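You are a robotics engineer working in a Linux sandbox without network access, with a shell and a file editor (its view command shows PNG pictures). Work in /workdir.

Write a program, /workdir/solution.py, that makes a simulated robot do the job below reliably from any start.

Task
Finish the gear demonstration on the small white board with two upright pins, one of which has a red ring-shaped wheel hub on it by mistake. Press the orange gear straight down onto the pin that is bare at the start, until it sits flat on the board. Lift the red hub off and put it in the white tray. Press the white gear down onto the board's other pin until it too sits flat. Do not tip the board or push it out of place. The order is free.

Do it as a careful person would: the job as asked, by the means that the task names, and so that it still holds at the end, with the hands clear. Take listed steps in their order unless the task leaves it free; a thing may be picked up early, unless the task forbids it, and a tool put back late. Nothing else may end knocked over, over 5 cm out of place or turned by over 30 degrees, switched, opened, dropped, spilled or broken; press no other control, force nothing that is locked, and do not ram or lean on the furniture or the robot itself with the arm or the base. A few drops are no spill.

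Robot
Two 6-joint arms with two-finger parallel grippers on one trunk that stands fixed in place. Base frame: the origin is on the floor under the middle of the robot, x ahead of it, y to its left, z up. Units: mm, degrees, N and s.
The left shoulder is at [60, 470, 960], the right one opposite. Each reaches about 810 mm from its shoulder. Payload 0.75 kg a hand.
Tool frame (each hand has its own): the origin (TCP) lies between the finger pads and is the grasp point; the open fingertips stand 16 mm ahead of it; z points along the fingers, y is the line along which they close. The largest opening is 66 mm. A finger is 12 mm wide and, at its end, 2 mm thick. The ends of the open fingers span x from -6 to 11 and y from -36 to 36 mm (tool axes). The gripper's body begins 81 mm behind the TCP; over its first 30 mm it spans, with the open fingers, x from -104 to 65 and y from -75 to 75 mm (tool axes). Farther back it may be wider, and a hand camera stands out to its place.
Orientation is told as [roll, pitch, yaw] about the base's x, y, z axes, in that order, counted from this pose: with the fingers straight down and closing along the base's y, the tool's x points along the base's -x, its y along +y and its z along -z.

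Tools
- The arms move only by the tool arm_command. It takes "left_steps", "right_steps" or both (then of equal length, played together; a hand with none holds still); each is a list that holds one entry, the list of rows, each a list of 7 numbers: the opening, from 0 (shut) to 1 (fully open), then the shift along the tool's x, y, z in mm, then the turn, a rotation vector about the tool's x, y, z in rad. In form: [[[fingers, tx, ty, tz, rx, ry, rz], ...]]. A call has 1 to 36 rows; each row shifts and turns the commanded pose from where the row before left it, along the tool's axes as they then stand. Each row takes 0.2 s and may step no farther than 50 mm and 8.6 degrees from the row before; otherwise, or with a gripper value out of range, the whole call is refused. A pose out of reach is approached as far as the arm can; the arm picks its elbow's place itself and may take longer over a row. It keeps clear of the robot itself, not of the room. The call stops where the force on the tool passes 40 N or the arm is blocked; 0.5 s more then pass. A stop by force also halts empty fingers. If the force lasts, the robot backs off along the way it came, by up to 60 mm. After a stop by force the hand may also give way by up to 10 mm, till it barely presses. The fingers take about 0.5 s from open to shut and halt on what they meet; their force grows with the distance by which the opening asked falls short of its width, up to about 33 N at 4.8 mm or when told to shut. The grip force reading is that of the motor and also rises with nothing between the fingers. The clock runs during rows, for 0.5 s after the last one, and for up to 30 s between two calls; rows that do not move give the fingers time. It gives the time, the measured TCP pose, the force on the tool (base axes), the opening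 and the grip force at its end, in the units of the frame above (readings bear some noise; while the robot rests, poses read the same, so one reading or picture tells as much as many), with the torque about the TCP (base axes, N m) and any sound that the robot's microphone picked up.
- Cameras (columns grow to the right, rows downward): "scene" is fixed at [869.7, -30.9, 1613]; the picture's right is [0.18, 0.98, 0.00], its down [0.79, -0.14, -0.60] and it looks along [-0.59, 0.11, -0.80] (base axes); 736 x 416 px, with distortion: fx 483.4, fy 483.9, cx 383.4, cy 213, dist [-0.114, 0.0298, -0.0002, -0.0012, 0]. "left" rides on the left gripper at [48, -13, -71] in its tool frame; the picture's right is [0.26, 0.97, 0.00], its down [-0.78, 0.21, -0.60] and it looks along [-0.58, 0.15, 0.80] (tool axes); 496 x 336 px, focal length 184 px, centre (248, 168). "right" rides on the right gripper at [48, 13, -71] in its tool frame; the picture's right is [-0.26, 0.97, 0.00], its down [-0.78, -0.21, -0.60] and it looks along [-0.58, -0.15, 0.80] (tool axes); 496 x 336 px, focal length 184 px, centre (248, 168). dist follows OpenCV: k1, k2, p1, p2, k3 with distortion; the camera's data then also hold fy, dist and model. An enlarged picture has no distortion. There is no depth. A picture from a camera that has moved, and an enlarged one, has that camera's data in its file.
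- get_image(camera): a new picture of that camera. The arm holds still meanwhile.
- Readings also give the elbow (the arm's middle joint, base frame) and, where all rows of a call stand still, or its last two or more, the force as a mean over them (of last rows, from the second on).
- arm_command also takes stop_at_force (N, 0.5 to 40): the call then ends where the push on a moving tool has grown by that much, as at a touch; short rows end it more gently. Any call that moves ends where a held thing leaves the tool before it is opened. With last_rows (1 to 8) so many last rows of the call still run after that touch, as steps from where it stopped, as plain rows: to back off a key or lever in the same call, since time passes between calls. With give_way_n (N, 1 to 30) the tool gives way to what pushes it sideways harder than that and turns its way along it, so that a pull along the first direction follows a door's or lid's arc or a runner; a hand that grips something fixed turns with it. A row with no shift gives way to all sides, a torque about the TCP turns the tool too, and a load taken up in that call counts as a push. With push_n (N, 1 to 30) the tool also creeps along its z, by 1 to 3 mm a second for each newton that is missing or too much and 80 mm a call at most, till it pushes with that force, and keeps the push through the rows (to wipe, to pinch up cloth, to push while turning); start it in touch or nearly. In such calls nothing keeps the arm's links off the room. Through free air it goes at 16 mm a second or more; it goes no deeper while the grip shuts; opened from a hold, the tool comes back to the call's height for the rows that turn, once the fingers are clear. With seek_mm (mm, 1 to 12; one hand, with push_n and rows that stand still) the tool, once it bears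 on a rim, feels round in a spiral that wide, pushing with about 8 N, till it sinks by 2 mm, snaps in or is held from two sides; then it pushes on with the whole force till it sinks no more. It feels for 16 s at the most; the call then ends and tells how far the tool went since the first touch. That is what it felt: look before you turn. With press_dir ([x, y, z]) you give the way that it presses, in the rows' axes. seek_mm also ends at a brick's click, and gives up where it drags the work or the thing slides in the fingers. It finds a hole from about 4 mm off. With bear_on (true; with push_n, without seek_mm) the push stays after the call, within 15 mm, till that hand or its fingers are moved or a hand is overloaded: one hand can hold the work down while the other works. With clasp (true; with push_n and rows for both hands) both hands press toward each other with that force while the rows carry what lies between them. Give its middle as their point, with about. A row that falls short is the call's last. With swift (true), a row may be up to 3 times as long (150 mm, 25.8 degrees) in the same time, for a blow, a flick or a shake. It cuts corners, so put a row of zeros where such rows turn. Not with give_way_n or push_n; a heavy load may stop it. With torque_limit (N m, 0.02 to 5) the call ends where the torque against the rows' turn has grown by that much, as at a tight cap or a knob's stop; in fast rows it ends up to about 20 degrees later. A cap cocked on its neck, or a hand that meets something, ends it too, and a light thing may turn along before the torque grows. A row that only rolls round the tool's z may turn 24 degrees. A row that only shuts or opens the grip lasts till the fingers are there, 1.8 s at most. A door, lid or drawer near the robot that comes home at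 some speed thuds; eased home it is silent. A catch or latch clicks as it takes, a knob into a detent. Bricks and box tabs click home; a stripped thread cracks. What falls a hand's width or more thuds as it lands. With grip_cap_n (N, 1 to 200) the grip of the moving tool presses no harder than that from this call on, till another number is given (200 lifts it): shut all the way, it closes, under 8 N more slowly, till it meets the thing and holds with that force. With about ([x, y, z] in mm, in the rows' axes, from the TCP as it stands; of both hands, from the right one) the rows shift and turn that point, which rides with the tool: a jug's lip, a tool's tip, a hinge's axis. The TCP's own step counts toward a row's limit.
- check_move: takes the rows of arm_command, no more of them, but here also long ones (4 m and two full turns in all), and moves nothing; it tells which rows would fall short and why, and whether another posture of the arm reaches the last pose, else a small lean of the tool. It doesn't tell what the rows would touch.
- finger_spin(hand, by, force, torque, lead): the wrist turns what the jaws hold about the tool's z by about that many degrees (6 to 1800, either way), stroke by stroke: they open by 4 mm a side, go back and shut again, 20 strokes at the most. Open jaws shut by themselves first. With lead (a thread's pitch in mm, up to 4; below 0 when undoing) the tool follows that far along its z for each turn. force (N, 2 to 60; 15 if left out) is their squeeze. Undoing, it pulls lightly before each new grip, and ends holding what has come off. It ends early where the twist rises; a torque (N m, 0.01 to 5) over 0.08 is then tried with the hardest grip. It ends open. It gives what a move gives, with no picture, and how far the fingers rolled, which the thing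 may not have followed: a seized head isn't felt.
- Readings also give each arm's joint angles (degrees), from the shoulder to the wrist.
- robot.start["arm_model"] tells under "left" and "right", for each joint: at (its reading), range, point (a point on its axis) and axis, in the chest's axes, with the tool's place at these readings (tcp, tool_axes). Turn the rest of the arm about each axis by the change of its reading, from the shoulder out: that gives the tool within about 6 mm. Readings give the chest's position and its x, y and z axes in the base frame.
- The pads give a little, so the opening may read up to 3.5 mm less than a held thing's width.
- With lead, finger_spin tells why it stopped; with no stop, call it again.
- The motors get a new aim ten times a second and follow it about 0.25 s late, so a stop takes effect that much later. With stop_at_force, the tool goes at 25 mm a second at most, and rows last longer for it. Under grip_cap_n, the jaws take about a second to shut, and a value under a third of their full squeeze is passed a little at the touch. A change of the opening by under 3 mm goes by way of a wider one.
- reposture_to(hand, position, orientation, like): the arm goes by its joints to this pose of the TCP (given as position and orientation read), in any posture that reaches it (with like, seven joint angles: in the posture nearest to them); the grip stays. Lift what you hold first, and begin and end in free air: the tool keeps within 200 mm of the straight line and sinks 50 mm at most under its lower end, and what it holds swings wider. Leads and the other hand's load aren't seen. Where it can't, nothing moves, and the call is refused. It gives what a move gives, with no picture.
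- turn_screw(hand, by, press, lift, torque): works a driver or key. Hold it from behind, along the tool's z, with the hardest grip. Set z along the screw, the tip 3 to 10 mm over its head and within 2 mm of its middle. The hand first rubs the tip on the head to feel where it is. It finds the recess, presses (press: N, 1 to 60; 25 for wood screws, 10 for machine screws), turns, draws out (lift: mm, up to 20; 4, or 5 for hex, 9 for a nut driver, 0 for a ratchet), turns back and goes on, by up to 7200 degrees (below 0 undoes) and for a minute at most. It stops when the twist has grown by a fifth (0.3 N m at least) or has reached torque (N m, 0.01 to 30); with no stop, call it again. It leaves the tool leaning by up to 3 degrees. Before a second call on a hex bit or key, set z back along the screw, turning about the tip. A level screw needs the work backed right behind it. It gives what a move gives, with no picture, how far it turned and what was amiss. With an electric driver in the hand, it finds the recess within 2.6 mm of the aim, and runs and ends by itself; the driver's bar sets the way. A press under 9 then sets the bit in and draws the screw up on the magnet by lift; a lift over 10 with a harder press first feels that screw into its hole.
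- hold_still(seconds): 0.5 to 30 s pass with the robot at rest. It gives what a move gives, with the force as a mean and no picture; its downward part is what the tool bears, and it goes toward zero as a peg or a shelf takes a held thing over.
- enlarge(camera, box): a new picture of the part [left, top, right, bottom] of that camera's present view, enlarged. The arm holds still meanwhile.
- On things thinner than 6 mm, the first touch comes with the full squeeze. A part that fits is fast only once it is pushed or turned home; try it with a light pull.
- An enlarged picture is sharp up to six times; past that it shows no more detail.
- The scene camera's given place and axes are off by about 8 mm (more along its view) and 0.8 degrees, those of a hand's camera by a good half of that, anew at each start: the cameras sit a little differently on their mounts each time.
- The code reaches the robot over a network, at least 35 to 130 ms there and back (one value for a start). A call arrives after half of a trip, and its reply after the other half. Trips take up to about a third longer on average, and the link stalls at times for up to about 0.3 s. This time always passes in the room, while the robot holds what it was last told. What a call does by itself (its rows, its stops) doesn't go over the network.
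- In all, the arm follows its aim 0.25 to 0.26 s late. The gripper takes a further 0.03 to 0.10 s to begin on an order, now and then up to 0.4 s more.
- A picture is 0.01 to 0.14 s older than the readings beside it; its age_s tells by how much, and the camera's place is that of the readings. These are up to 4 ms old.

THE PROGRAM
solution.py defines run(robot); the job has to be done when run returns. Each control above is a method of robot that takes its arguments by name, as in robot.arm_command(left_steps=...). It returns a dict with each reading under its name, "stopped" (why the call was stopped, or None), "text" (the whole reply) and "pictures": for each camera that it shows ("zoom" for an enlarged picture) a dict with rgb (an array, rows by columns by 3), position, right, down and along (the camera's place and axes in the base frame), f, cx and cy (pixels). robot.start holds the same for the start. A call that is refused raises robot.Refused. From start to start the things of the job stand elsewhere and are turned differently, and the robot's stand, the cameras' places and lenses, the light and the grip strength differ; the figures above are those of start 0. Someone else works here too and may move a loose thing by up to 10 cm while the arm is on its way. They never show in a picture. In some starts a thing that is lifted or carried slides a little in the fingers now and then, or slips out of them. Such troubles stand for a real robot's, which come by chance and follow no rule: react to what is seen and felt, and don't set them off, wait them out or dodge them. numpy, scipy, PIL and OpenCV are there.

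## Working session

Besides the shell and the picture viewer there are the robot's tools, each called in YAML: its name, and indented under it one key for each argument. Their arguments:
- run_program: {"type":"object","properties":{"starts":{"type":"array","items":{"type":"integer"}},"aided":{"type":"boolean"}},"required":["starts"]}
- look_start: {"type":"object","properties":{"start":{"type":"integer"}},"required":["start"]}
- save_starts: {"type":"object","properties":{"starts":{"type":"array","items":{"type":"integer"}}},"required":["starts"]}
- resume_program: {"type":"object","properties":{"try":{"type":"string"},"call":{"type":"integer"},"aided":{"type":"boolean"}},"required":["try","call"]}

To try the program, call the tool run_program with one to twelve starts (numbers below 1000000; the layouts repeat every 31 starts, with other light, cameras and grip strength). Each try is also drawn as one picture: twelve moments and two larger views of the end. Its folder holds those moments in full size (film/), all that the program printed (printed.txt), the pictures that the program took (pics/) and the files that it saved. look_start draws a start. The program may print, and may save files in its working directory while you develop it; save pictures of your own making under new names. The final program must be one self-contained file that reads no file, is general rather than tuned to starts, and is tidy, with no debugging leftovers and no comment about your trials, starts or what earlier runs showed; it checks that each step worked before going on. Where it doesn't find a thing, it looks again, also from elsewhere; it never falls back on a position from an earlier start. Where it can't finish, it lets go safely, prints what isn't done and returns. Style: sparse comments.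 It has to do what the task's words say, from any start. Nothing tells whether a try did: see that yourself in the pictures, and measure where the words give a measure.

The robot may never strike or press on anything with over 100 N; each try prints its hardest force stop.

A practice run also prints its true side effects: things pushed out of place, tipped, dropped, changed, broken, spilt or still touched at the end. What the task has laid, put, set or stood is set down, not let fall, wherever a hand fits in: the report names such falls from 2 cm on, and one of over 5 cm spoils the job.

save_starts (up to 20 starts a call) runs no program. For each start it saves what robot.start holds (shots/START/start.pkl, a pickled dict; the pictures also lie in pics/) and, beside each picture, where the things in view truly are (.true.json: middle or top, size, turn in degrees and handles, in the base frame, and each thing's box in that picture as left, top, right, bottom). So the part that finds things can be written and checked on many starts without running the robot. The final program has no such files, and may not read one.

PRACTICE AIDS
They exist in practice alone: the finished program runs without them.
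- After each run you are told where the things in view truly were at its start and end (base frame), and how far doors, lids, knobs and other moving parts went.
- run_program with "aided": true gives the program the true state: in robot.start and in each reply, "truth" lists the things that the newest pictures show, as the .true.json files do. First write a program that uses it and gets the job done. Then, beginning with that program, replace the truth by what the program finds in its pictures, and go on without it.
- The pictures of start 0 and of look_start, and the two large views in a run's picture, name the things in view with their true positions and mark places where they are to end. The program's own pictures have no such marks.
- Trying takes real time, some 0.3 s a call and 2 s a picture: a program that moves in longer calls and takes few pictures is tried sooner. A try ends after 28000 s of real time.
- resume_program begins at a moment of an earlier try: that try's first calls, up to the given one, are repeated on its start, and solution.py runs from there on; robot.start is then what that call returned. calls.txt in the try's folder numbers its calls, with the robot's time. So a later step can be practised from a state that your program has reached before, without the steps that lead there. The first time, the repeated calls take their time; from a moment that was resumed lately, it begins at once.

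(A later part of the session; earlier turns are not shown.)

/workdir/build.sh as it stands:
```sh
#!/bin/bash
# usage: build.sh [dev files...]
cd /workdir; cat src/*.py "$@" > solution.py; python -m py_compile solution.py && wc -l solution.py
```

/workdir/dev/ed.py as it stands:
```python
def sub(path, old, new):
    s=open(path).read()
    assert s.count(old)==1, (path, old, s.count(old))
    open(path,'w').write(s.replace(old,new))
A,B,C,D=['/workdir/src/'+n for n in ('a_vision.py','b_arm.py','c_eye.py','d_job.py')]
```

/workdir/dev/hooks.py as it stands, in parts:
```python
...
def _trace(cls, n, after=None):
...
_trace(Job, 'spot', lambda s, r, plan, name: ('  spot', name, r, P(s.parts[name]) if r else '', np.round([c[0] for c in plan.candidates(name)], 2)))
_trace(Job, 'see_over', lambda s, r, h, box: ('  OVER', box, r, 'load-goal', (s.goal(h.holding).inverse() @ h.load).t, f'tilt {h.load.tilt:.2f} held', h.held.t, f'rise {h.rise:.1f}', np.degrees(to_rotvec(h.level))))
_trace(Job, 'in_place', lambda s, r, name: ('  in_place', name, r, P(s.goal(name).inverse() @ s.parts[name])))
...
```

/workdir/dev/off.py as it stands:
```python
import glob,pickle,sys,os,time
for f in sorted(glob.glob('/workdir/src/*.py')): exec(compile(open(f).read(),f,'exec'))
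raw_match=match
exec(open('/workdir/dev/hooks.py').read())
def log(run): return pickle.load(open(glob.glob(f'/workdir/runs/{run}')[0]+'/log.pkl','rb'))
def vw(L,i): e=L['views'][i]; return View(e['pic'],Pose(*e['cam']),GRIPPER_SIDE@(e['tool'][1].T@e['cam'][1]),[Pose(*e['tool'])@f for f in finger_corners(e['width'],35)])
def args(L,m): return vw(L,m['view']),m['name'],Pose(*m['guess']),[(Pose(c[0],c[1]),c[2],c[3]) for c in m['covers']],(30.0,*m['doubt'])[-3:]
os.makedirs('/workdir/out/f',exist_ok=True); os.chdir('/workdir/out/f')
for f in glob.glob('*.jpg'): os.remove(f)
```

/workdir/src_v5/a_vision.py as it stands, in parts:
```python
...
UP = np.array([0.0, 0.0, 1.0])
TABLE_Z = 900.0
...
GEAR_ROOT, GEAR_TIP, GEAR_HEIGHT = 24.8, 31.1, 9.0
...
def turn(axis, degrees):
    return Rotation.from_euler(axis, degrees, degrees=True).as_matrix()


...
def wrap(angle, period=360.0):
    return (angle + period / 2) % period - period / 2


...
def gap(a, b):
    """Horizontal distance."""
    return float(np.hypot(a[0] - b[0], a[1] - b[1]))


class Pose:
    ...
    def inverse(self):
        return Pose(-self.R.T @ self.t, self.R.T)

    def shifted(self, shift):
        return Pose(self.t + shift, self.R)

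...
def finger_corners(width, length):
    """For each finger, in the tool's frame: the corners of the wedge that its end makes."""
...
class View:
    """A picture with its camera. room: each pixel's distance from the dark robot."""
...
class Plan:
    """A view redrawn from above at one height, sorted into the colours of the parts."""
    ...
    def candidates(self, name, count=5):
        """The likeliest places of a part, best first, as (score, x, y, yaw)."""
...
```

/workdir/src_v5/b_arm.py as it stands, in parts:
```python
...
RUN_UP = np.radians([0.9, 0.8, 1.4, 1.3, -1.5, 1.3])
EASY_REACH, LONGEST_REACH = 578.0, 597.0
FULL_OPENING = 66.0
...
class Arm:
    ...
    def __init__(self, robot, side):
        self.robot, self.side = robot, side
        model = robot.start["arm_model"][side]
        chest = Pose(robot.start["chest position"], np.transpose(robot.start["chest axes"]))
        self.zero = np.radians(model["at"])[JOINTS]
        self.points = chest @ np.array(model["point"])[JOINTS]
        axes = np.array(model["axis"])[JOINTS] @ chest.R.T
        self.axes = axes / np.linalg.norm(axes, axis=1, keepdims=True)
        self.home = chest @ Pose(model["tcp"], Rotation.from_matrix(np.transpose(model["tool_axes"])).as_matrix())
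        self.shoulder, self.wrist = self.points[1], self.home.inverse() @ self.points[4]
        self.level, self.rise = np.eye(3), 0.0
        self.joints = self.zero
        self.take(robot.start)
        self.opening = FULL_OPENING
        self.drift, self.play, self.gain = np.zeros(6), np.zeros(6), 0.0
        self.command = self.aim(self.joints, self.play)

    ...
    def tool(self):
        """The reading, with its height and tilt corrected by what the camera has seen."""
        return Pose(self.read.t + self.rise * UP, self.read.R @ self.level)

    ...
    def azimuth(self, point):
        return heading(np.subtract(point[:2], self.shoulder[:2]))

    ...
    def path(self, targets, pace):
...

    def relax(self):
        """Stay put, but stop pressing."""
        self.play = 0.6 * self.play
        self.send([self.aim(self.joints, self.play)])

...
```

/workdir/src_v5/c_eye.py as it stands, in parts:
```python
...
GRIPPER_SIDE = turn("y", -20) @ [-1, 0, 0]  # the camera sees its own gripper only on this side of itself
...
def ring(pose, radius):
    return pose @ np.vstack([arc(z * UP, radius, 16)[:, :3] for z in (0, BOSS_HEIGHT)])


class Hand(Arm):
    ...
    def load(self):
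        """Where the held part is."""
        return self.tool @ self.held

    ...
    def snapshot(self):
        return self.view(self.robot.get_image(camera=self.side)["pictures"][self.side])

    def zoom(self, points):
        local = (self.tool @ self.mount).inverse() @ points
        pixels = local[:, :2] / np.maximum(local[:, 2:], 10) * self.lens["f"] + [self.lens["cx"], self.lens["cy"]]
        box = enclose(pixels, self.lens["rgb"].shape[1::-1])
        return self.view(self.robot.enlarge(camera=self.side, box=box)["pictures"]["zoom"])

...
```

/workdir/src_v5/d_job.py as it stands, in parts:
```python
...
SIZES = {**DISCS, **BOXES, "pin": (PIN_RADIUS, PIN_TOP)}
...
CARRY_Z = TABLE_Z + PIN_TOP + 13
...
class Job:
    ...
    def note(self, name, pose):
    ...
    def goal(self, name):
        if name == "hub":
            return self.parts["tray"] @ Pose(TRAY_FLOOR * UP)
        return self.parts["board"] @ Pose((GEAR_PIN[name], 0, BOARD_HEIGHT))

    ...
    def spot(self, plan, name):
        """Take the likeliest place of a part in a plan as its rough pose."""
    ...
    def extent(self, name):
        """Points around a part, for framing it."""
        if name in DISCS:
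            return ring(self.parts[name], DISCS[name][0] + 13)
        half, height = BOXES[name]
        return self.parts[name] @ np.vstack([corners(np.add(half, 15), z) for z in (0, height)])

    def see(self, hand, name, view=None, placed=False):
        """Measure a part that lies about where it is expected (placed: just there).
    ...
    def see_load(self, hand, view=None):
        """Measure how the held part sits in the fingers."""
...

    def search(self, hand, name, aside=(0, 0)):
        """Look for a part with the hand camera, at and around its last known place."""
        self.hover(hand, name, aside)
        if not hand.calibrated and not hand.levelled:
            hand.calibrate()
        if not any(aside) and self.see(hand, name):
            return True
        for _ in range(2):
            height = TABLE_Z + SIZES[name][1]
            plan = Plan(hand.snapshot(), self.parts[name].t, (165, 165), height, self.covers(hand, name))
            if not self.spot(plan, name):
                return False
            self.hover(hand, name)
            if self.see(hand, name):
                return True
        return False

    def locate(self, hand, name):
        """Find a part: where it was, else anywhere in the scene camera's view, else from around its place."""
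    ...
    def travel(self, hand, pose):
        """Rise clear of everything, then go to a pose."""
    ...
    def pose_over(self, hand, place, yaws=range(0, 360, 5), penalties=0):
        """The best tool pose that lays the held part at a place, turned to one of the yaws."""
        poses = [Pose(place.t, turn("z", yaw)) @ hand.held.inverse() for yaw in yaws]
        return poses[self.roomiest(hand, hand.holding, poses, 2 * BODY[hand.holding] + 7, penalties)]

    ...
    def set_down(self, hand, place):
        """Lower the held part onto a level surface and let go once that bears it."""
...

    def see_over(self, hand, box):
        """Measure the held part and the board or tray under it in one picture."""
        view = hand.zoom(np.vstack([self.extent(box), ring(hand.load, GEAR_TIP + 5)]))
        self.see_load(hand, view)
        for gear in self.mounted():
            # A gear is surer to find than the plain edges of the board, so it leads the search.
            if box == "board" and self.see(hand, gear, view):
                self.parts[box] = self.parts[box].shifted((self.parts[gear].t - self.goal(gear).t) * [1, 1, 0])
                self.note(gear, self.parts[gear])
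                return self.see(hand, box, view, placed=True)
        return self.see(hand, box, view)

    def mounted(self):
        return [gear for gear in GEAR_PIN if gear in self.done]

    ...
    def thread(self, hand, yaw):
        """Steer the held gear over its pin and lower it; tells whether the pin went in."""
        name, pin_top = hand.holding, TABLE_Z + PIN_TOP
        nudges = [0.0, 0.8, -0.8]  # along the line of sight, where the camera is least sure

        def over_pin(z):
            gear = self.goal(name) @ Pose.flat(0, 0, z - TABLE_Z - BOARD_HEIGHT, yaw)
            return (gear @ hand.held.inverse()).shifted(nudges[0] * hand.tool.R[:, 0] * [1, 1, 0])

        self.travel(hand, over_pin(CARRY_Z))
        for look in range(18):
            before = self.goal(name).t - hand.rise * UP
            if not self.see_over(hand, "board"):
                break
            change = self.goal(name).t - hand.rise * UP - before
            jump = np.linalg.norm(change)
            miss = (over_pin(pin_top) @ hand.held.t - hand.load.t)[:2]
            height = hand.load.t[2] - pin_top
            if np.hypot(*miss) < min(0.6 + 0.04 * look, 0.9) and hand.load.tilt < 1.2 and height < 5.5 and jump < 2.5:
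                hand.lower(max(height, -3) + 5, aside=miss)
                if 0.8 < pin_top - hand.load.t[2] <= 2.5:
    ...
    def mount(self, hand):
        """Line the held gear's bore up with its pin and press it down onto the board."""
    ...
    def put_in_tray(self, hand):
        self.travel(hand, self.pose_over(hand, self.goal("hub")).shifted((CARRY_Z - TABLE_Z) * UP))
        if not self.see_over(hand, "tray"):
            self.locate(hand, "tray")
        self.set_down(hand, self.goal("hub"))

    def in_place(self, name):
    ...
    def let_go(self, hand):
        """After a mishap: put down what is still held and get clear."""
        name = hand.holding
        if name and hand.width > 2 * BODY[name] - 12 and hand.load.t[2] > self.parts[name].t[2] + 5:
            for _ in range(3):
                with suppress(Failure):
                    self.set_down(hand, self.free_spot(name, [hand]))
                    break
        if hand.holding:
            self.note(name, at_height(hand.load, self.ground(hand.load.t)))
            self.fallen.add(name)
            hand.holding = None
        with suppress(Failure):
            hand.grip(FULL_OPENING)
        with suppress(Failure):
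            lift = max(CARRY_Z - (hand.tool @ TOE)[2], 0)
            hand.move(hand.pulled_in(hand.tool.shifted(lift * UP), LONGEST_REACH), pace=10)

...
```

View /workdir/out/a.png

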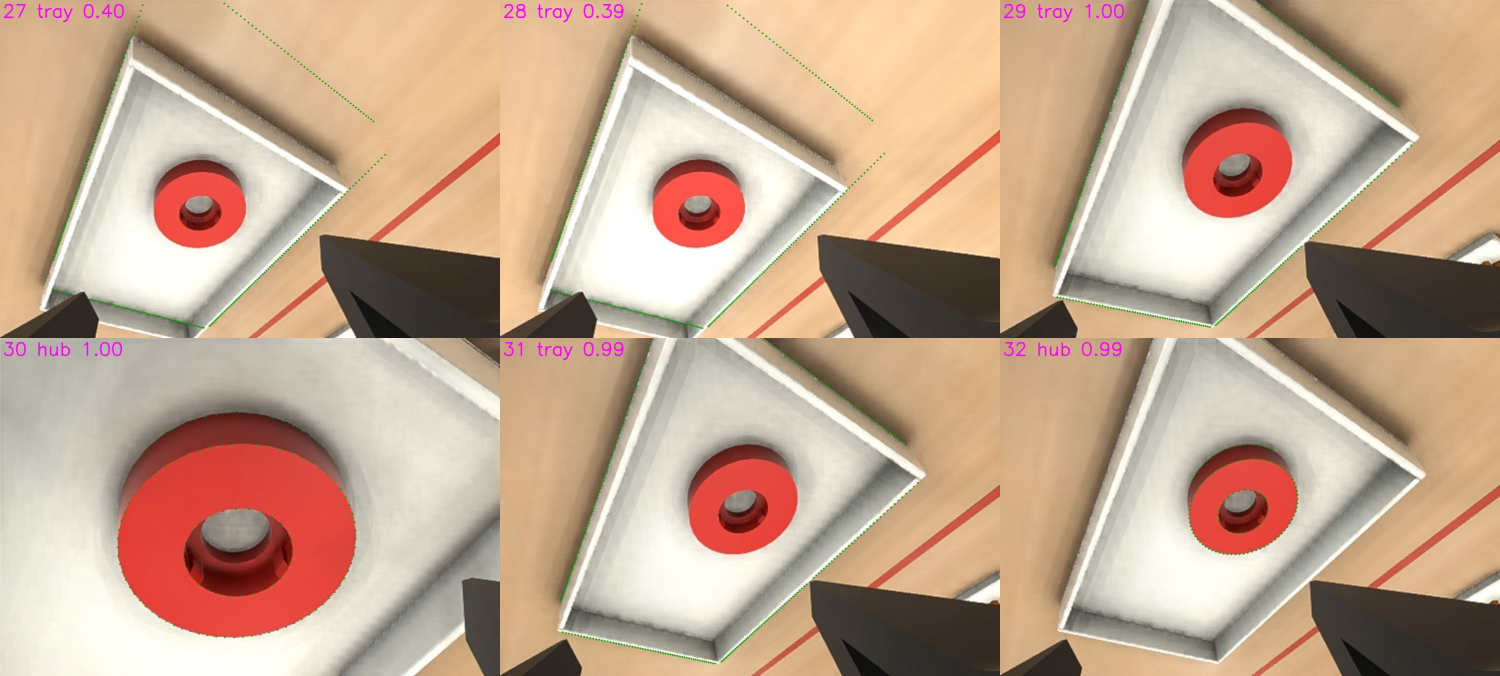

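```bash
cd /workdir && cat dev/t_good.py | head -30; cat > dev/t_tray5.py <<'E'
import sys,glob,pickle,os
sys.path.insert(0,'/workdir')
exec(''.join(open(f).read() for f in sorted(glob.glob('/workdir/src/*.py'))))
np.set_printoptions(precision=1,suppress=True,linewidth=200)
for d in sorted(glob.glob('runs/02[0-7]*/log.pkl')):
    L=pickle.load(open(d,'rb')); M=[m for m in L['matches'] if m['name']=='tray']
    good=[m for m in M if m['q']>0.93 and not m['covers']]
    if not M or not good or not M[0]['covers']: continue
    m=M[0]; v=L['views'][m['view']]
    good=[g for g in good if L['views'][g['view']]['side']==v['side']]
    if not good: continue
    true=Pose(*good[0]['fit']); tool=Pose(*v['tool']); cam=Pose(*v['cam']); mount=tool.inverse()@cam
    view=View(v['pic'],cam,GRIPPER_SIDE@mount.R,[tool@f for f in finger_corners(v['width'],35)])
    covers=[(Pose(c[0],c[1]),c[2],c[3]) for c in m['covers']]
    out=[]
    for z in (22,14):
        c=Plan(view,m['guess'][0],(165,165),TABLE_Z+z,covers).candidates('tray')
        out.append(f"z{z} {c[0][0]:.2f}/{c[1][0]:.2f} {(true.inverse()@[c[0][1],c[0][2],900])[:2]} {wrap(c[0][3]-true.yaw,180):.0f}")
    print(d[5:-8],v['side'][0],'guess',(true.inverse()@m['guess'][0])[:2],'fit',(true.inverse()@m['fit'][0])[:2],f"q{m['q']:.2f}",*out)
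E
python dev/t_tray5.py
```

```text
exec(open('/workdir/dev/off.py').read())
k=0
for a in sys.argv[1:]:
    run,ns=a.split(':'); G=log(run); M={m['n']:m for m in G['matches']}
    for n in ns.split(','):
        A=args(G,M[int(n)]); f=raw_match(*A); v=A[0].by_warmth() if A[1] in BOXES else A[0]
        pts,px,nm=v.outline(KINDS[A[1]][0],f.pose,A[3],3.5); w=max(1.5,0.4*v.scale(f.pose.t)); mi,st,al=find_edges(v,px,nm,w)
        thr=max(3,0.1*np.percentile(st,75)); print(run,n,f'q {f.quality:.2f}',len(st),'pct',np.percentile(st,[10,25,50,75,90]),'thr',thr)
        img=cv2.resize(np.clip(A[0].rgb,0,255).astype(np.uint8)[...,::-1],None,fx=2,fy=2)
        for u,m,s,l in zip(px,mi,st,al):
            c=(255,0,0) if s<=thr else (0,0,255) if abs(m)>max(.6,.4*w) else (255,0,255) if not l else (0,160,0)
            cv2.circle(img,(int(u[0]*2+1),int(u[1]*2+1)),2,c,-1)
        k+=1; cv2.putText(img,f'{run} {n} {f.quality:.2f}',(5,30),0,1,(255,0,255),2); cv2.imwrite(f'g{k:02d}.jpg',img)
```

```bash
cd /workdir && cat dev/off.py; python - <<'E'
import pickle
L=pickle.load(open('/workdir/runs/027_start216/log.pkl','rb'))
print([(m['n'],m['q'],len(m['covers']),m['view']) for m in L['matches'] if m['name']=='tray'])
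E
```

```text
import glob,pickle,sys,os,time
for f in sorted(glob.glob('/workdir/src/*.py')): exec(compile(open(f).read(),f,'exec'))
raw_match=match
exec(open('/workdir/dev/hooks.py').read())
def log(run): return pickle.load(open(glob.glob(f'/workdir/runs/{run}')[0]+'/log.pkl','rb'))
def vw(L,i): e=L['views'][i]; return View(e['pic'],Pose(*e['cam']),GRIPPER_SIDE@(e['tool'][1].T@e['cam'][1]),[Pose(*e['tool'])@f for f in finger_corners(e['width'],35)])
def args(L,m): return vw(L,m['view']),m['name'],Pose(*m['guess']),[(Pose(c[0],c[1]),c[2],c[3]) for c in m['covers']],(30.0,*m['doubt'])[-3:]
os.makedirs('/workdir/out/f',exist_ok=True); os.chdir('/workdir/out/f')
for f in glob.glob('*.jpg'): os.remove(f)
[(25, np.float64(0.8167278921121907), 3, 20), (27, np.float64(0.3984322262843746), 2, 22), (28, np.float64(0.39168450283277945), 2, 23), (29, np.float64(0.999999999998939), 2, 25), (31, np.float64(0.9939836668758517), 2, 27)]
```

```bash
cd /workdir && sed -i "s/m\['q'\]>0.93 and not m\['covers'\]/m['q']>0.93 and L['views'][m['view']]['width']>60/; s/or not M\[0\]\['covers'\]/or L['views'][M[0]['view']]['width']>60/" dev/t_tray5.py && python dev/t_tray5.py
```

```text
020_start111 r guess [-1.8 -0. ] fit [-4.1  1.4] q0.90 z22 0.87/0.67 [16.2  3. ] 0 z14 0.85/0.70 [20.6  6.1] 0
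020_start112 r guess [-10.   -3.3] fit [-0.4  0.5] q1.00 z22 0.96/0.57 [-5.5 -0.2] 1 z14 0.96/0.60 [6.4 3.1] 1
021_start102 r guess [-1.  16.3] fit [-3.2  1.4] q0.90 z22 0.87/0.57 [-0.7  1.3] 1 z14 0.90/0.60 [11.3  3.8] 1
021_start114 r guess [-3.8 -5.4] fit [-0.5 -1.3] q0.99 z22 0.97/0.60 [-1.4  0.3] 0 z14 0.96/0.62 [8.2 2.9] 0
022_start116 r guess [3.7 3.6] fit [1.9 0.9] q0.91 z22 0.82/0.52 [-8.2  0.5] 1 z14 0.94/0.60 [1.1 3.2] 1
022_start117 r guess [-3.4 -8. ] fit [ 2.1 -4.8] q0.99 z22 0.90/0.59 [-2.1 -5. ] 2 z14 0.90/0.54 [4.4 2. ] -8
022_start118 r guess [-20.6 -18.2] fit [-30.3  -3.7] q0.65 z22 0.79/0.44 [-6.5  4.1] 1 z14 0.91/0.56 [0.5 7.5] 1
024_start129 r guess [ 1.3 -3.8] fit [-6.   0.3] q0.93 z22 0.86/0.65 [3.8 2.9] -0 z14 0.80/0.65 [16.7  7.3] -0
026_start200 r guess [-4.9 -1.7] fit [-0.5  0.2] q0.98 z22 0.93/0.75 [1.  2.4] 2 z14 0.84/0.74 [12.8  7.3] 2
026_start211 r guess [-7.  -2.1] fit [-2.3  1.3] q0.84 z22 0.95/0.53 [-3.3  1.7] 1 z14 0.95/0.56 [6.3 7.2] 1
027_start212 l guess [-5.3  0.1] fit [-3.9 -1.5] q0.94 z22 0.80/0.49 [-4.  -7.7] 7 z14 0.71/0.51 [ 7.9 -6.7] -3
027_start214 r guess [-8.1  0.6] fit [ 0.2 -0.2] q1.00 z22 0.84/0.59 [2.  1.2] 2 z14 0.87/0.59 [12.8  4.3] -8
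027_start215 r guess [-8.5 -2.5] fit [-1.1  1.6] q1.00 z22 0.92/0.55 [-2.6 -0.7] 3 z14 0.93/0.56 [7.7 4.4] 3
027_start216 r guess [ -8.8 -18. ] fit [-35.9   3.6] q0.82 z22 0.89/0.65 [-1.6  3.2] 4 z14 0.82/0.62 [10.2 11.1] 4
027_start217 r guess [-5.  18.5] fit [-1.1  2.1] q1.00 z22 0.88/0.63 [-2.9  3. ] 2 z14 0.86/0.66 [13.2  4.6] 2
027_start218 r guess [-10.8 -12.4] fit [-1.2  0. ] q1.00 z22 0.85/0.47 [-2.7 -1.1] -1 z14 0.89/0.42 [9.1 5.2] -1
027_start219 r guess [-11.4  -2.1] fit [-1.2  1.6] q1.00 z22 0.94/0.55 [-1.5  1.6] 1 z14 0.93/0.51 [7.9 6.3] 1
027_start220 r guess [-5.6 -2.1] fit [ 0.7 -0.9] q1.00 z22 0.97/0.61 [-4.1 -1.1] -1 z14 0.95/0.63 [6.9 1.6] -1
027_start221 r guess [-9.9 -7. ] fit [-38.    1.6] q0.51 z22 0.96/0.67 [0.4 2.3] 2 z14 0.93/0.70 [12.2  8.6] 2
```

```bash
cd /workdir && python - <<'E'
exec(open('/workdir/dev/ed.py').read())
sub(B,'''EASY_REACH, LONGEST''','''STRAY_OUTWARD, STRAY_SIDEWAYS = 0.4, 0.5
EASY_REACH, LONGEST''')
sub(B,'''    def relax(self):''','''    def stray(self):
        """How far the tool slides as it starts down: outward, and the way that the first joint ran up."""
        outward = turn("z", self.azimuth(self.tool.t))[:, 0]
        return STRAY_OUTWARD * outward + STRAY_SIDEWAYS * np.cross(self.axes[0], outward)

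    def relax(self):''')
sub(D,'''nudges = [0.0, 0.8, -0.8]''','''nudges = [0.0, 0.6, -0.7]''')
sub(D,'''.shifted(nudges[0] * hand.tool.R[:, 0] * [1, 1, 0])''','''.shifted(nudges[0] * hand.tool.R[:, 0] * [1, 1, 0] - hand.stray())''')
sub(D,'''    def search(self, hand, name, aside=(0, 0)):''','''    def glimpse(self, hand, name):
        """Take the rough place of a part from a hand camera's whole picture."""
        height = TABLE_Z + SIZES[name][1]
        return self.spot(Plan(hand.snapshot(), self.parts[name].t, (165, 165), height, self.covers(hand, name)), name)

    def search(self, hand, name, aside=(0, 0)):''')
sub(D,'''            height = TABLE_Z + SIZES[name][1]
            plan = Plan(hand.snapshot(), self.parts[name].t, (165, 165), height, self.covers(hand, name))
            if not self.spot(plan, name):
''','''            if not self.glimpse(hand, name):
''')
sub(D,'''    def see_over(self, hand, box):
        """Measure the held part and the board or tray under it in one picture."""
        view = hand.zoom(np.vstack([self.extent(box), ring(hand.load, GEAR_TIP + 5)]))
        self.see_load(hand, view)
        for gear in self.mounted():
            # A gear is surer to find than the plain edges of the board, so it leads the search.
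            if box == "board" and self.see(hand, gear, view):
                self.parts[box] = self.parts[box].shifted((self.parts[gear].t - self.goal(gear).t) * [1, 1, 0])
                self.note(gear, self.parts[gear])
                return self.see(hand, box, view, placed=True)
        return self.see(hand, box, view)
''','''    def see_over_board(self, hand):
        """Measure the held gear and the board under it in one picture."""
        view = hand.zoom(np.vstack([self.extent("board"), ring(hand.load, GEAR_TIP + 5)]))
        self.see_load(hand, view)
        for gear in self.mounted():
            # A gear is surer to find than the plain edges of the board, so it leads the search.
            if self.see(hand, gear, view):
                self.parts["board"] = self.parts["board"].shifted((self.parts[gear].t - self.goal(gear).t) * [1, 1, 0])
                self.note(gear, self.parts[gear])
                return self.see(hand, "board", view, placed=True)
        return self.see(hand, "board", view)
''')
sub(D,'''self.see_over(hand, "board")''','''self.see_over_board(hand)''')
sub(D,'''        self.travel(hand, self.pose_over(hand, self.goal("hub")).shifted((CARRY_Z - TABLE_Z) * UP))
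        if not self.see_over(hand, "tray"):
            self.locate(hand, "tray")
        self.set_down(hand, self.goal("hub"))
''','''        for _ in range(3):
            place = self.goal("hub")
            self.travel(hand, self.pose_over(hand, place).shifted((CARRY_Z - TABLE_Z) * UP))
            if not self.glimpse(hand, "tray"):
                self.locate(hand, "tray")
            if gap(place.t, self.goal("hub").t) < 25:
                break
        self.set_down(hand, self.goal("hub"))
''')
E
python - <<'E'
s=open('/workdir/dev/hooks.py').read()
s=s.replace("_trace(Job, 'see_over', lambda s, r, h, box: ('  OVER', box, r,","_trace(Job, 'see_over_board', lambda s, r, h: ('  OVER', 'board', r,")
open('/workdir/dev/hooks.py','w').write(s)
import pickle
st=pickle.load(open('/workdir/shots/0/start.pkl','rb'))
print(st['arm_model']['left']['axis'][0],st['arm_model']['right']['axis'][0])
E
awk 'length>119' src/*.py; ./build.sh dev/hooks.py
```

```text
[0.0, 0.0, -1.0] [0.0, 0.0, 1.0]
1438 solution.py
```

run_program:
  starts: [215,104,125,119,113,217,221,211,216,35]

```text
start 215: the program ran to its end; ended at 176 s after 113 calls; force stops 0; side effects: none; picture: runs/029_start215/film.png
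truly, at the start (base frame, mm): bored gear middle [469.0, 0.0, 904.0], turned -29.0 degrees; first gear pin top [495.0, 120.0, 908.0], turned -90.0 degrees; wheel hub middle [553.0, 116.0, 913.0], turned 0.0 degrees; white sorting tray top [515.0, -120.0, 903.0], turned 0.0 degrees; bored gear middle [533.0, 208.0, 904.0], turned -69.0 degrees; second gear pin top [553.0, 120.0, 908.0], turned -90.0 degrees; gear board middle [525.0, 120.0, 913.0], turned 0.0 degrees; sorting tray middle [515.0, -120.0, 911.0], turned 0.0 degrees; second island drawer middle [436.0, 301.0, 784.0], slid to 0.0 (shut 0.0, open 312.0); glue stick middle [590.0, 400.0, 948.0], turned 0.0 degrees; third island drawer middle [436.0, -283.0, 784.0], slid to 0.0 (shut 0.0, open 312.0); printed cube middle [695.0, 70.0, 914.0], turned 25.0 degrees
truly, at the end (base frame, mm): bored gear middle [493.0, 119.0, 912.0], turned -21.0 degrees; first gear pin top [494.0, 119.0, 908.0], turned -91.0 degrees; wheel hub middle [513.0, -123.0, 908.0], turned -28.0 degrees; white sorting tray top [515.0, -120.0, 903.0], turned 0.0 degrees; bored gear middle [551.0, 117.0, 912.0], turned -75.0 degrees; second gear pin top [552.0, 118.0, 908.0], turned -91.0 degrees; glue stick middle [590.0, 400.0, 948.0], turned 0.0 degrees; white printer model dial middle [615.0, -525.0, 940.0], turned to -0.0 degrees (shut 0.0, open 60.0); sorting tray middle [515.0, -120.0, 911.0], turned 0.0 degrees; gear board middle [524.0, 118.0, 913.0], turned -1.0 degrees; hex driver middle [690.0, 420.0, 910.0], turned 80.0 degrees
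truly, parts that move: second island drawer slides from 0 (shut) to 312 (open) mm: 0 at the start, 0 to 0 on the way, 0 at the end; third island drawer slides from 0 (shut) to 312 (open) mm: 0 at the start, 0 to 0 on the way, 0 at the end; second pull-out board slides from 0 (shut) to 300 (open) mm: 0 at the start, 0 to 0 on the way, 0 at the end; white printer model dial turns from 0 (shut) to 60 (open) degrees: -0 at the start, -0 to -0 on the way, -0 at the end; third pull-out board slides from 0 (shut) to 300 (open) mm: 0 at the start, 0 to 0 on the way, 0 at the end; wheel hub rib slides from 0 (shut) to 2 (open) mm: -0 at the start, -0 to -0 on the way, -0 at the end
Done: both gears sit on their pins and the hub is in the tray.

start 104: the program ran to its end; ended at 149 s after 95 calls; force stops 0; side effects: none; picture: runs/029_start104/film.png
truly, at the start (base frame, mm): bored gear middle [397.0, -66.0, 904.0], turned 161.0 degrees; first gear pin top [452.0, 70.0, 908.0], turned -90.0 degrees; wheel hub middle [510.0, 66.0, 913.0], turned 0.0 degrees; white sorting tray top [472.0, -170.0, 903.0], turned 0.0 degrees; bored gear middle [444.0, 179.0, 904.0], turned -99.0 degrees; second gear pin top [510.0, 70.0, 908.0], turned -90.0 degrees; sorting tray middle [472.0, -170.0, 911.0], turned 0.0 degrees; gear board middle [482.0, 70.0, 913.0], turned 0.0 degrees; second island drawer middle [536.0, 251.0, 784.0], slid to 0.0 (shut 0.0, open 312.0); printed cube middle [652.0, 20.0, 914.0], turned 25.0 degrees
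truly, at the end (base frame, mm): bored gear middle [452.0, 67.0, 912.0], turned 177.0 degrees; first gear pin top [452.0, 68.0, 908.0], turned -90.0 degrees; wheel hub middle [470.0, -170.0, 908.0], turned -40.0 degrees; white sorting tray top [472.0, -170.0, 903.0], turned 0.0 degrees; bored gear middle [509.0, 68.0, 912.0], turned -91.0 degrees; second gear pin top [510.0, 68.0, 908.0], turned -90.0 degrees; sorting tray middle [472.0, -170.0, 911.0], turned 0.0 degrees; third island drawer middle [536.0, -333.0, 784.0], slid to 0.0 (shut 0.0, open 312.0); glue stick middle [690.0, 350.0, 948.0], turned 0.0 degrees; second island drawer middle [536.0, 251.0, 784.0], slid to 0.0 (shut 0.0, open 312.0); gear board middle [482.0, 68.0, 913.0], turned 0.0 degrees
truly, parts that move: second island drawer slides from 0 (shut) to 312 (open) mm: 0 at the start, 0 to 0 on the way, 0 at the end; third island drawer slides from 0 (shut) to 312 (open) mm: 0 at the start, 0 to 0 on the way, 0 at the end; second pull-out board slides from 0 (shut) to 300 (open) mm: 0 at the start, 0 to 0 on the way, 0 at the end; wheel hub rib slides from 0 (shut) to 2 (open) mm: -0 at the start, -0 to -0 on the way, -0 at the end; third pull-out board slides from 0 (shut) to 300 (open) mm: 0 at the start, 0 to 0 on the way, 0 at the end
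Done: both gears sit on their pins and the hub is in the tray.

start 125: the program ran to its end; ended at 176 s after 102 calls; force stops 0; side effects: none; picture: runs/029_start125/film.png
truly, at the start (base frame, mm): bored gear middle [379.0, -4.0, 904.0], turned -139.0 degrees; first gear pin top [485.0, 70.0, 908.0], turned -90.0 degrees; wheel hub middle [543.0, 66.0, 913.0], turned 0.0 degrees; white sorting tray top [505.0, -170.0, 903.0], turned 0.0 degrees; bored gear middle [457.0, 235.0, 904.0], turned -24.0 degrees; second gear pin top [543.0, 70.0, 908.0], turned -90.0 degrees; gear board middle [515.0, 70.0, 913.0], turned 0.0 degrees; sorting tray middle [505.0, -170.0, 911.0], turned 0.0 degrees; second island drawer middle [436.0, 251.0, 784.0], slid to 0.0 (shut 0.0, open 312.0); glue stick middle [590.0, 350.0, 948.0], turned 0.0 degrees; third island drawer middle [436.0, -333.0, 784.0], slid to 0.0 (shut 0.0, open 312.0); printed cube middle [685.0, 20.0, 914.0], turned 25.0 degrees; second pull-out board middle [478.0, 251.0, 681.0], slid to 0.0 (shut 0.0, open 300.0); hex driver middle [690.0, 370.0, 910.0], turned 80.0 degrees
truly, at the end (base frame, mm): bored gear middle [486.0, 68.0, 912.0], turned -120.0 degrees; first gear pin top [487.0, 69.0, 908.0], turned -90.0 degrees; wheel hub middle [504.0, -170.0, 908.0], turned -42.0 degrees; white sorting tray top [505.0, -170.0, 903.0], turned 0.0 degrees; bored gear middle [544.0, 67.0, 912.0], turned -41.0 degrees; second gear pin top [545.0, 68.0, 908.0], turned -90.0 degrees; glue stick middle [590.0, 350.0, 948.0], turned 0.0 degrees; third island drawer middle [436.0, -333.0, 784.0], slid to 0.0 (shut 0.0, open 312.0); sorting tray middle [505.0, -170.0, 911.0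], turned 0.0 degrees; white printer model dial middle [615.0, -575.0, 940.0], turned to -0.0 degrees (shut 0.0, open 60.0); hex driver middle [690.0, 370.0, 910.0], turned 80.0 degrees; gear board middle [517.0, 68.0, 913.0], turned 0.0 degrees
truly, parts that move: second island drawer slides from 0 (shut) to 312 (open) mm: 0 at the start, 0 to 0 on the way, 0 at the end; third island drawer slides from 0 (shut) to 312 (open) mm: 0 at the start, 0 to 0 on the way, 0 at the end; second pull-out board slides from 0 (shut) to 300 (open) mm: 0 at the start, 0 to 0 on the way, 0 at the end; white printer model dial turns from 0 (shut) to 60 (open) degrees: -0 at the start, -0 to -0 on the way, -0 at the end; third pull-out board slides from 0 (shut) to 300 (open) mm: 0 at the start, 0 to 0 on the way, 0 at the end; wheel hub rib slides from 0 (shut) to 2 (open) mm: -0 at the start, -0 to -0 on the way, -0 at the end
Done: both gears sit on their pins and the hub is in the tray.

start 119: the program ran to its end; ended at 129 s after 78 calls; force stops 0; side effects: none; picture: runs/029_start119/film.png
truly, at the start (base frame, mm): bored gear middle [424.0, 87.0, 904.0], turned -93.0 degrees; first gear pin top [399.0, 170.0, 908.0], turned -90.0 degrees; wheel hub middle [457.0, 166.0, 913.0], turned 0.0 degrees; white sorting tray top [419.0, -70.0, 903.0], turned 0.0 degrees; bored gear middle [435.0, 275.0, 904.0], turned -157.0 degrees; second gear pin top [457.0, 170.0, 908.0], turned -90.0 degrees; sorting tray middle [419.0, -70.0, 911.0], turned 0.0 degrees; gear board middle [429.0, 170.0, 913.0], turned 0.0 degrees; printed cube middle [599.0, 120.0, 914.0], turned 25.0 degrees; second island drawer middle [486.0, 351.0, 784.0], slid to 0.0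 (shut 0.0, open 312.0); third island drawer middle [486.0, -233.0, 784.0], slid to 0.0 (shut 0.0, open 312.0); printed cube middle [669.0, 30.0, 914.0], turned 50.0 degrees; glue stick middle [640.0, 450.0, 948.0], turned 0.0 degrees
truly, at the end (base frame, mm): bored gear middle [398.0, 171.0, 912.0], turned -88.0 degrees; first gear pin top [398.0, 170.0, 908.0], turned -90.0 degrees; wheel hub middle [420.0, -82.0, 908.0], turned -15.0 degrees; white sorting tray top [419.0, -70.0, 903.0], turned 0.0 degrees; bored gear middle [456.0, 170.0, 912.0], turned -164.0 degrees; second gear pin top [456.0, 170.0, 908.0], turned -90.0 degrees; gear board middle [428.0, 170.0, 913.0], turned 0.0 degrees; glue stick middle [640.0, 450.0, 948.0], turned 0.0 degrees; white printer model dial middle [665.0, -475.0, 940.0], turned to -0.0 degrees (shut 0.0, open 60.0); third island drawer middle [486.0, -233.0, 784.0], slid to 0.0 (shut 0.0, open 312.0); sorting tray middle [419.0, -70.0, 911.0], turned 0.0 degrees; printed cube middle [599.0, 120.0, 914.0], turned 25.0 degrees
truly, parts that move: second island drawer slides from 0 (shut) to 312 (open) mm: 0 at the start, 0 to 0 on the way, 0 at the end; third island drawer slides from 0 (shut) to 312 (open) mm: 0 at the start, 0 to 0 on the way, 0 at the end; white printer model dial turns from 0 (shut) to 60 (open) degrees: -0 at the start, -0 to -0 on the way, -0 at the end; second pull-out board slides from 0 (shut) to 300 (open) mm: 0 at the start, 0 to 0 on the way, 0 at the end; wheel hub rib slides from 0 (shut) to 2 (open) mm: -0 at the start, -0 to -0 on the way, -0 at the end; third pull-out board slides from 0 (shut) to 300 (open) mm: 0 at the start, 0 to 0 on the way, 0 at the end
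Done: both gears sit on their pins and the hub is in the tray.

start 113: the program ran to its end; ended at 155 s after 91 calls; force stops 0; side effects: none; picture: runs/029_start113/film.png
truly, at the start (base frame, mm): bored gear middle [409.0, -43.0, 904.0], turned -103.0 degrees; first gear pin top [392.0, 70.0, 908.0], turned -90.0 degrees; wheel hub middle [450.0, 66.0, 913.0], turned 0.0 degrees; white sorting tray top [412.0, -170.0, 903.0], turned 0.0 degrees; bored gear middle [405.0, 216.0, 904.0], turned 152.0 degrees; second gear pin top [450.0, 70.0, 908.0], turned -90.0 degrees; gear board middle [422.0, 70.0, 913.0], turned 0.0 degrees; sorting tray middle [412.0, -170.0, 911.0], turned 0.0 degrees; printed cube middle [592.0, 20.0, 914.0], turned 25.0 degrees; second island drawer middle [486.0, 251.0, 784.0], slid to 0.0 (shut 0.0, open 312.0); printed cube middle [662.0, -70.0, 914.0], turned 50.0 degrees; third island drawer middle [486.0, -333.0, 784.0], slid to 0.0 (shut 0.0, open 312.0)
truly, at the end (base frame, mm): bored gear middle [392.0, 72.0, 912.0], turned -95.0 degrees; first gear pin top [392.0, 71.0, 908.0], turned -88.0 degrees; wheel hub middle [420.0, -168.0, 908.0], turned 2.0 degrees; white sorting tray top [412.0, -170.0, 903.0], turned 0.0 degrees; bored gear middle [450.0, 72.0, 912.0], turned 162.0 degrees; second gear pin top [450.0, 73.0, 908.0], turned -88.0 degrees; sorting tray middle [412.0, -170.0, 911.0], turned 0.0 degrees; glue stick middle [640.0, 350.0, 948.0], turned 0.0 degrees; third island drawer middle [486.0, -333.0, 784.0], slid to 0.0 (shut 0.0, open 312.0); second island drawer middle [486.0, 251.0, 784.0], slid to 0.0 (shut 0.0, open 312.0); gear board middle [422.0, 72.0, 913.0],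 turned 2.0 degrees; white printer model dial middle [665.0, -575.0, 940.0], turned to -0.0 degrees (shut 0.0, open 60.0); memory stick middle [682.0, -230.0, 905.0], turned 30.0 degrees
truly, parts that move: second island drawer slides from 0 (shut) to 312 (open) mm: 0 at the start, 0 to 0 on the way, 0 at the end; third island drawer slides from 0 (shut) to 312 (open) mm: 0 at the start, 0 to 0 on the way, 0 at the end; second pull-out board slides from 0 (shut) to 300 (open) mm: 0 at the start, 0 to 0 on the way, 0 at the end; wheel hub rib slides from 0 (shut) to 2 (open) mm: -0 at the start, -0 to -0 on the way, -0 at the end; third pull-out board slides from 0 (shut) to 300 (open) mm: 0 at the start, 0 to 0 on the way, 0 at the end; white printer model dial turns from 0 (shut) to 60 (open) degrees: -0 at the start, -0 to -0 on the way, -0 at the end
Done: both gears sit on their pins and the hub is in the tray.

start 217: the program ran to its end; ended at 164 s after 101 calls; force stops 0; side effects: none; picture: runs/029_start217/film.png
truly, at the start (base frame, mm): bored gear middle [468.0, 84.0, 904.0], turned -20.0 degrees; first gear pin top [533.0, 170.0, 908.0], turned -90.0 degrees; wheel hub middle [591.0, 166.0, 913.0], turned 0.0 degrees; white sorting tray top [553.0, -70.0, 903.0], turned 0.0 degrees; bored gear middle [425.0, 253.0, 904.0], turned 84.0 degrees; second gear pin top [591.0, 170.0, 908.0], turned -90.0 degrees; sorting tray middle [553.0, -70.0, 911.0], turned 0.0 degrees; gear board middle [563.0, 170.0, 913.0], turned 0.0 degrees; third island drawer middle [486.0, -233.0, 784.0], slid to 0.0 (shut 0.0, open 312.0); second island drawer middle [486.0, 351.0, 784.0], slid to 0.0 (shut 0.0, open 312.0)
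truly, at the end (base frame, mm): bored gear middle [531.0, 169.0, 912.0], turned -11.0 degrees; first gear pin top [531.0, 170.0, 908.0], turned -90.0 degrees; wheel hub middle [552.0, -68.0, 908.0], turned -37.0 degrees; white sorting tray top [553.0, -70.0, 903.0], turned 0.0 degrees; bored gear middle [588.0, 169.0, 912.0], turned 95.0 degrees; second gear pin top [589.0, 169.0, 908.0], turned -90.0 degrees; second island drawer middle [486.0, 351.0, 784.0], slid to 0.0 (shut 0.0, open 312.0); glue stick middle [640.0, 450.0, 948.0], turned 0.0 degrees; gear board middle [561.0, 169.0, 913.0], turned 0.0 degrees; white printer model dial middle [665.0, -475.0, 940.0], turned to -0.0 degrees (shut 0.0, open 60.0); third island drawer middle [486.0, -233.0, 784.0], slid to 0.0 (shut 0.0, open 312.0); sorting tray middle [553.0, -70.0, 911.0], turned 0.0 degrees; hex driver middle [740.0, 470.0, 910.0], turned 80.0 degrees
truly, parts that move: third island drawer slides from 0 (shut) to 312 (open) mm: 0 at the start, 0 to 0 on the way, 0 at the end; second island drawer slides from 0 (shut) to 312 (open) mm: 0 at the start, 0 to 0 on the way, 0 at the end; white printer model dial turns from 0 (shut) to 60 (open) degrees: -0 at the start, -0 to -0 on the way, -0 at the end; second pull-out board slides from 0 (shut) to 300 (open) mm: 0 at the start, 0 to 0 on the way, 0 at the end; wheel hub rib slides from 0 (shut) to 2 (open) mm: -0 at the start, -0 to -0 on the way, -0 at the end; third pull-out board slides from 0 (shut) to 300 (open) mm: 0 at the start, 0 to 0 on the way, 0 at the end
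Done: both gears sit on their pins and the hub is in the tray.

start 221: the program ran to its end; ended at 158 s after 98 calls; force stops 0; side effects: none; picture: runs/029_start221/film.png
truly, at the start (base frame, mm): bored gear middle [504.0, 6.0, 904.0], turned 53.0 degrees; first gear pin top [531.0, 120.0, 908.0], turned -90.0 degrees; wheel hub middle [589.0, 116.0, 913.0], turned 0.0 degrees; white sorting tray top [551.0, -120.0, 903.0], turned 0.0 degrees; bored gear middle [453.0, 255.0, 904.0], turned -49.0 degrees; second gear pin top [589.0, 120.0, 908.0], turned -90.0 degrees; sorting tray middle [551.0, -120.0, 911.0], turned 0.0 degrees; gear board middle [561.0, 120.0, 913.0], turned 0.0 degrees; second island drawer middle [486.0, 301.0, 784.0], slid to 0.0 (shut 0.0, open 312.0); third island drawer middle [486.0, -283.0, 784.0], slid to 0.0 (shut 0.0, open 312.0); glue stick middle [640.0, 400.0, 948.0], turned 0.0 degrees
truly, at the end (base frame, mm): bored gear middle [530.0, 119.0, 912.0], turned 64.0 degrees; first gear pin top [530.0, 119.0, 908.0], turned -90.0 degrees; wheel hub middle [555.0, -118.0, 908.0], turned -30.0 degrees; white sorting tray top [551.0, -120.0, 903.0], turned 0.0 degrees; bored gear middle [588.0, 118.0, 912.0], turned -46.0 degrees; second gear pin top [588.0, 119.0, 908.0], turned -90.0 degrees; glue stick middle [640.0, 400.0, 948.0], turned 0.0 degrees; second island drawer middle [486.0, 301.0, 784.0], slid to 0.0 (shut 0.0, open 312.0); third island drawer middle [486.0, -283.0, 784.0], slid to 0.0 (shut 0.0, open 312.0); sorting tray middle [551.0, -120.0, 911.0], turned 0.0 degrees; gear board middle [560.0, 119.0, 913.0], turned 0.0 degrees
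truly, parts that move: second island drawer slides from 0 (shut) to 312 (open) mm: 0 at the start, 0 to 0 on the way, 0 at the end; third island drawer slides from 0 (shut) to 312 (open) mm: 0 at the start, 0 to 0 on the way, 0 at the end; white printer model dial turns from 0 (shut) to 60 (open) degrees: -0 at the start, -0 to -0 on the way, -0 at the end; second pull-out board slides from 0 (shut) to 300 (open) mm: 0 at the start, 0 to 0 on the way, 0 at the end; wheel hub rib slides from 0 (shut) to 2 (open) mm: -0 at the start, -0 to -0 on the way, -0 at the end; third pull-out board slides from 0 (shut) to 300 (open) mm: 0 at the start, 0 to 0 on the way, 0 at the end
Done: both gears sit on their pins and the hub is in the tray.

start 211: the program ran to its end; ended at 176 s after 104 calls; force stops 0; side effects: none; picture: runs/029_start211/film.png
truly, at the start (base frame, mm): bored gear middle [348.0, 17.0, 904.0], turned -164.0 degrees; first gear pin top [455.0, 120.0, 908.0], turned -90.0 degrees; wheel hub middle [513.0, 116.0, 913.0], turned 0.0 degrees; white sorting tray top [475.0, -120.0, 903.0], turned 0.0 degrees; bored gear middle [444.0, 223.0, 904.0], turned 99.0 degrees; second gear pin top [513.0, 120.0, 908.0], turned -90.0 degrees; sorting tray middle [475.0, -120.0, 911.0], turned 0.0 degrees; gear board middle [485.0, 120.0, 913.0], turned 0.0 degrees; second island drawer middle [486.0, 301.0, 784.0], slid to 0.0 (shut 0.0, open 312.0); third island drawer middle [486.0, -283.0, 784.0], slid to 0.0 (shut 0.0, open 312.0); glue stick middle [640.0, 400.0, 948.0], turned 0.0 degrees; printed cube middle [655.0, 70.0, 914.0], turned 25.0 degrees
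truly, at the end (base frame, mm): bored gear middle [453.0, 120.0, 912.0], turned -145.0 degrees; first gear pin top [453.0, 120.0, 908.0], turned -90.0 degrees; wheel hub middle [488.0, -112.0, 908.0], turned -77.0 degrees; white sorting tray top [475.0, -120.0, 903.0], turned 0.0 degrees; bored gear middle [510.0, 119.0, 912.0], turned 95.0 degrees; second gear pin top [511.0, 120.0, 908.0], turned -90.0 degrees; glue stick middle [640.0, 400.0, 948.0], turned 0.0 degrees; second island drawer middle [486.0, 301.0, 784.0], slid to 0.0 (shut 0.0, open 312.0); third island drawer middle [486.0, -283.0, 784.0], slid to 0.0 (shut 0.0, open 312.0); sorting tray middle [475.0, -120.0, 911.0], turned 0.0 degrees; gear board middle [483.0, 120.0, 913.0], turned 0.0 degrees; white printer model dial middle [665.0, -525.0, 940.0], turned to -0.0 degrees (shut 0.0, open 60.0); hex driver middle [740.0, 420.0, 910.0], turned 80.0 degrees
truly, parts that move: second island drawer slides from 0 (shut) to 312 (open) mm: 0 at the start, 0 to 0 on the way, 0 at the end; third island drawer slides from 0 (shut) to 312 (open) mm: 0 at the start, 0 to 0 on the way, 0 at the end; white printer model dial turns from 0 (shut) to 60 (open) degrees: -0 at the start, -0 to -0 on the way, -0 at the end; second pull-out board slides from 0 (shut) to 300 (open) mm: 0 at the start, 0 to 0 on the way, 0 at the end; wheel hub rib slides from 0 (shut) to 2 (open) mm: -0 at the start, -0 to -0 on the way, -0 at the end; third pull-out board slides from 0 (shut) to 300 (open) mm: 0 at the start, 0 to 0 on the way, 0 at the end
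Done: both gears sit on their pins and the hub is in the tray.

start 216: the program ran to its end; ended at 145 s after 95 calls; force stops 0; side effects: none; picture: runs/029_start216/film.png
truly, at the start (base frame, mm): bored gear middle [538.0, 35.0, 904.0], turned -159.0 degrees; first gear pin top [534.0, 170.0, 908.0], turned -90.0 degrees; wheel hub middle [592.0, 166.0, 913.0], turned 0.0 degrees; white sorting tray top [554.0, -70.0, 903.0], turned 0.0 degrees; bored gear middle [433.0, 300.0, 904.0], turned -77.0 degrees; second gear pin top [592.0, 170.0, 908.0], turned -90.0 degrees; sorting tray middle [554.0, -70.0, 911.0], turned 0.0 degrees; gear board middle [564.0, 170.0, 913.0], turned 0.0 degrees; second island drawer middle [486.0, 351.0, 784.0], slid to 0.0 (shut 0.0, open 312.0); third island drawer middle [486.0, -233.0, 784.0], slid to 0.0 (shut 0.0, open 312.0); glue stick middle [640.0, 450.0, 948.0], turned 0.0 degrees
truly, at the end (base frame, mm): bored gear middle [532.0, 170.0, 912.0], turned -151.0 degrees; first gear pin top [533.0, 170.0, 908.0], turned -91.0 degrees; wheel hub middle [556.0, -71.0, 908.0], turned -33.0 degrees; white sorting tray top [554.0, -70.0, 903.0], turned 0.0 degrees; bored gear middle [591.0, 168.0, 912.0], turned -80.0 degrees; second gear pin top [591.0, 169.0, 908.0], turned -91.0 degrees; glue stick middle [640.0, 450.0, 948.0], turned 0.0 degrees; second island drawer middle [486.0, 351.0, 784.0], slid to 0.0 (shut 0.0, open 312.0); gear board middle [563.0, 169.0, 913.0], turned -1.0 degrees; white printer model dial middle [665.0, -475.0, 940.0], turned to -0.0 degrees (shut 0.0, open 60.0); third island drawer middle [486.0, -233.0, 784.0], slid to 0.0 (shut 0.0, open 312.0);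 sorting tray middle [554.0, -70.0, 911.0], turned 0.0 degrees; hex driver middle [740.0, 470.0, 910.0], turned 80.0 degrees
truly, parts that move: second island drawer slides from 0 (shut) to 312 (open) mm: 0 at the start, 0 to 0 on the way, 0 at the end; third island drawer slides from 0 (shut) to 312 (open) mm: 0 at the start, 0 to 0 on the way, 0 at the end; white printer model dial turns from 0 (shut) to 60 (open) degrees: -0 at the start, -0 to -0 on the way, -0 at the end; second pull-out board slides from 0 (shut) to 300 (open) mm: 0 at the start, 0 to 0 on the way, 0 at the end; wheel hub rib slides from 0 (shut) to 2 (open) mm: -0 at the start, -0 to -0 on the way, -0 at the end; third pull-out board slides from 0 (shut) to 300 (open) mm: 0 at the start, 0 to 0 on the way, 0 at the end
Done: both gears sit on their pins and the hub is in the tray.

start 35: the program ran to its end; ended at 154 s after 98 calls; force stops 0; side effects: none; picture: runs/029_start35/film.png
truly, at the start (base frame, mm): bored gear middle [504.0, 6.0, 904.0], turned 53.0 degrees; first gear pin top [531.0, 120.0, 908.0], turned -90.0 degrees; wheel hub middle [589.0, 116.0, 913.0], turned 0.0 degrees; white sorting tray top [551.0, -120.0, 903.0], turned 0.0 degrees; bored gear middle [453.0, 255.0, 904.0], turned -49.0 degrees; second gear pin top [589.0, 120.0, 908.0], turned -90.0 degrees; gear board middle [561.0, 120.0, 913.0], turned 0.0 degrees; sorting tray middle [551.0, -120.0, 911.0], turned 0.0 degrees; second island drawer middle [486.0, 301.0, 784.0], slid to 0.0 (shut 0.0, open 312.0); glue stick middle [640.0, 400.0, 948.0], turned 0.0 degrees; third island drawer middle [486.0, -283.0, 784.0], slid to 0.0 (shut 0.0, open 312.0)
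truly, at the end (base frame, mm): bored gear middle [531.0, 119.0, 912.0], turned 65.0 degrees; first gear pin top [531.0, 120.0, 908.0], turned -90.0 degrees; wheel hub middle [553.0, -116.0, 908.0], turned -30.0 degrees; white sorting tray top [551.0, -120.0, 903.0], turned 0.0 degrees; bored gear middle [589.0, 118.0, 912.0], turned -47.0 degrees; second gear pin top [589.0, 119.0, 908.0], turned -90.0 degrees; glue stick middle [640.0, 400.0, 948.0], turned 0.0 degrees; second island drawer middle [486.0, 301.0, 784.0], slid to 0.0 (shut 0.0, open 312.0); third island drawer middle [486.0, -283.0, 784.0], slid to 0.0 (shut 0.0, open 312.0); white printer model dial middle [665.0, -525.0, 940.0], turned to -0.0 degrees (shut 0.0, open 60.0); sorting tray middle [551.0, -120.0, 911.0], turned 0.0 degrees; gear board middle [561.0, 119.0, 913.0], turned 0.0 degrees
truly, parts that move: second island drawer slides from 0 (shut) to 312 (open) mm: 0 at the start, 0 to 0 on the way, 0 at the end; third island drawer slides from 0 (shut) to 312 (open) mm: 0 at the start, 0 to 0 on the way, 0 at the end; white printer model dial turns from 0 (shut) to 60 (open) degrees: -0 at the start, -0 to -0 on the way, -0 at the end; second pull-out board slides from 0 (shut) to 300 (open) mm: 0 at the start, 0 to 0 on the way, 0 at the end; wheel hub rib slides from 0 (shut) to 2 (open) mm: -0 at the start, -0 to -0 on the way, -0 at the end; third pull-out board slides from 0 (shut) to 300 (open) mm: 0 at the start, 0 to 0 on the way, 0 at the end
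Done: both gears sit on their pins and the hub is in the tray.
```

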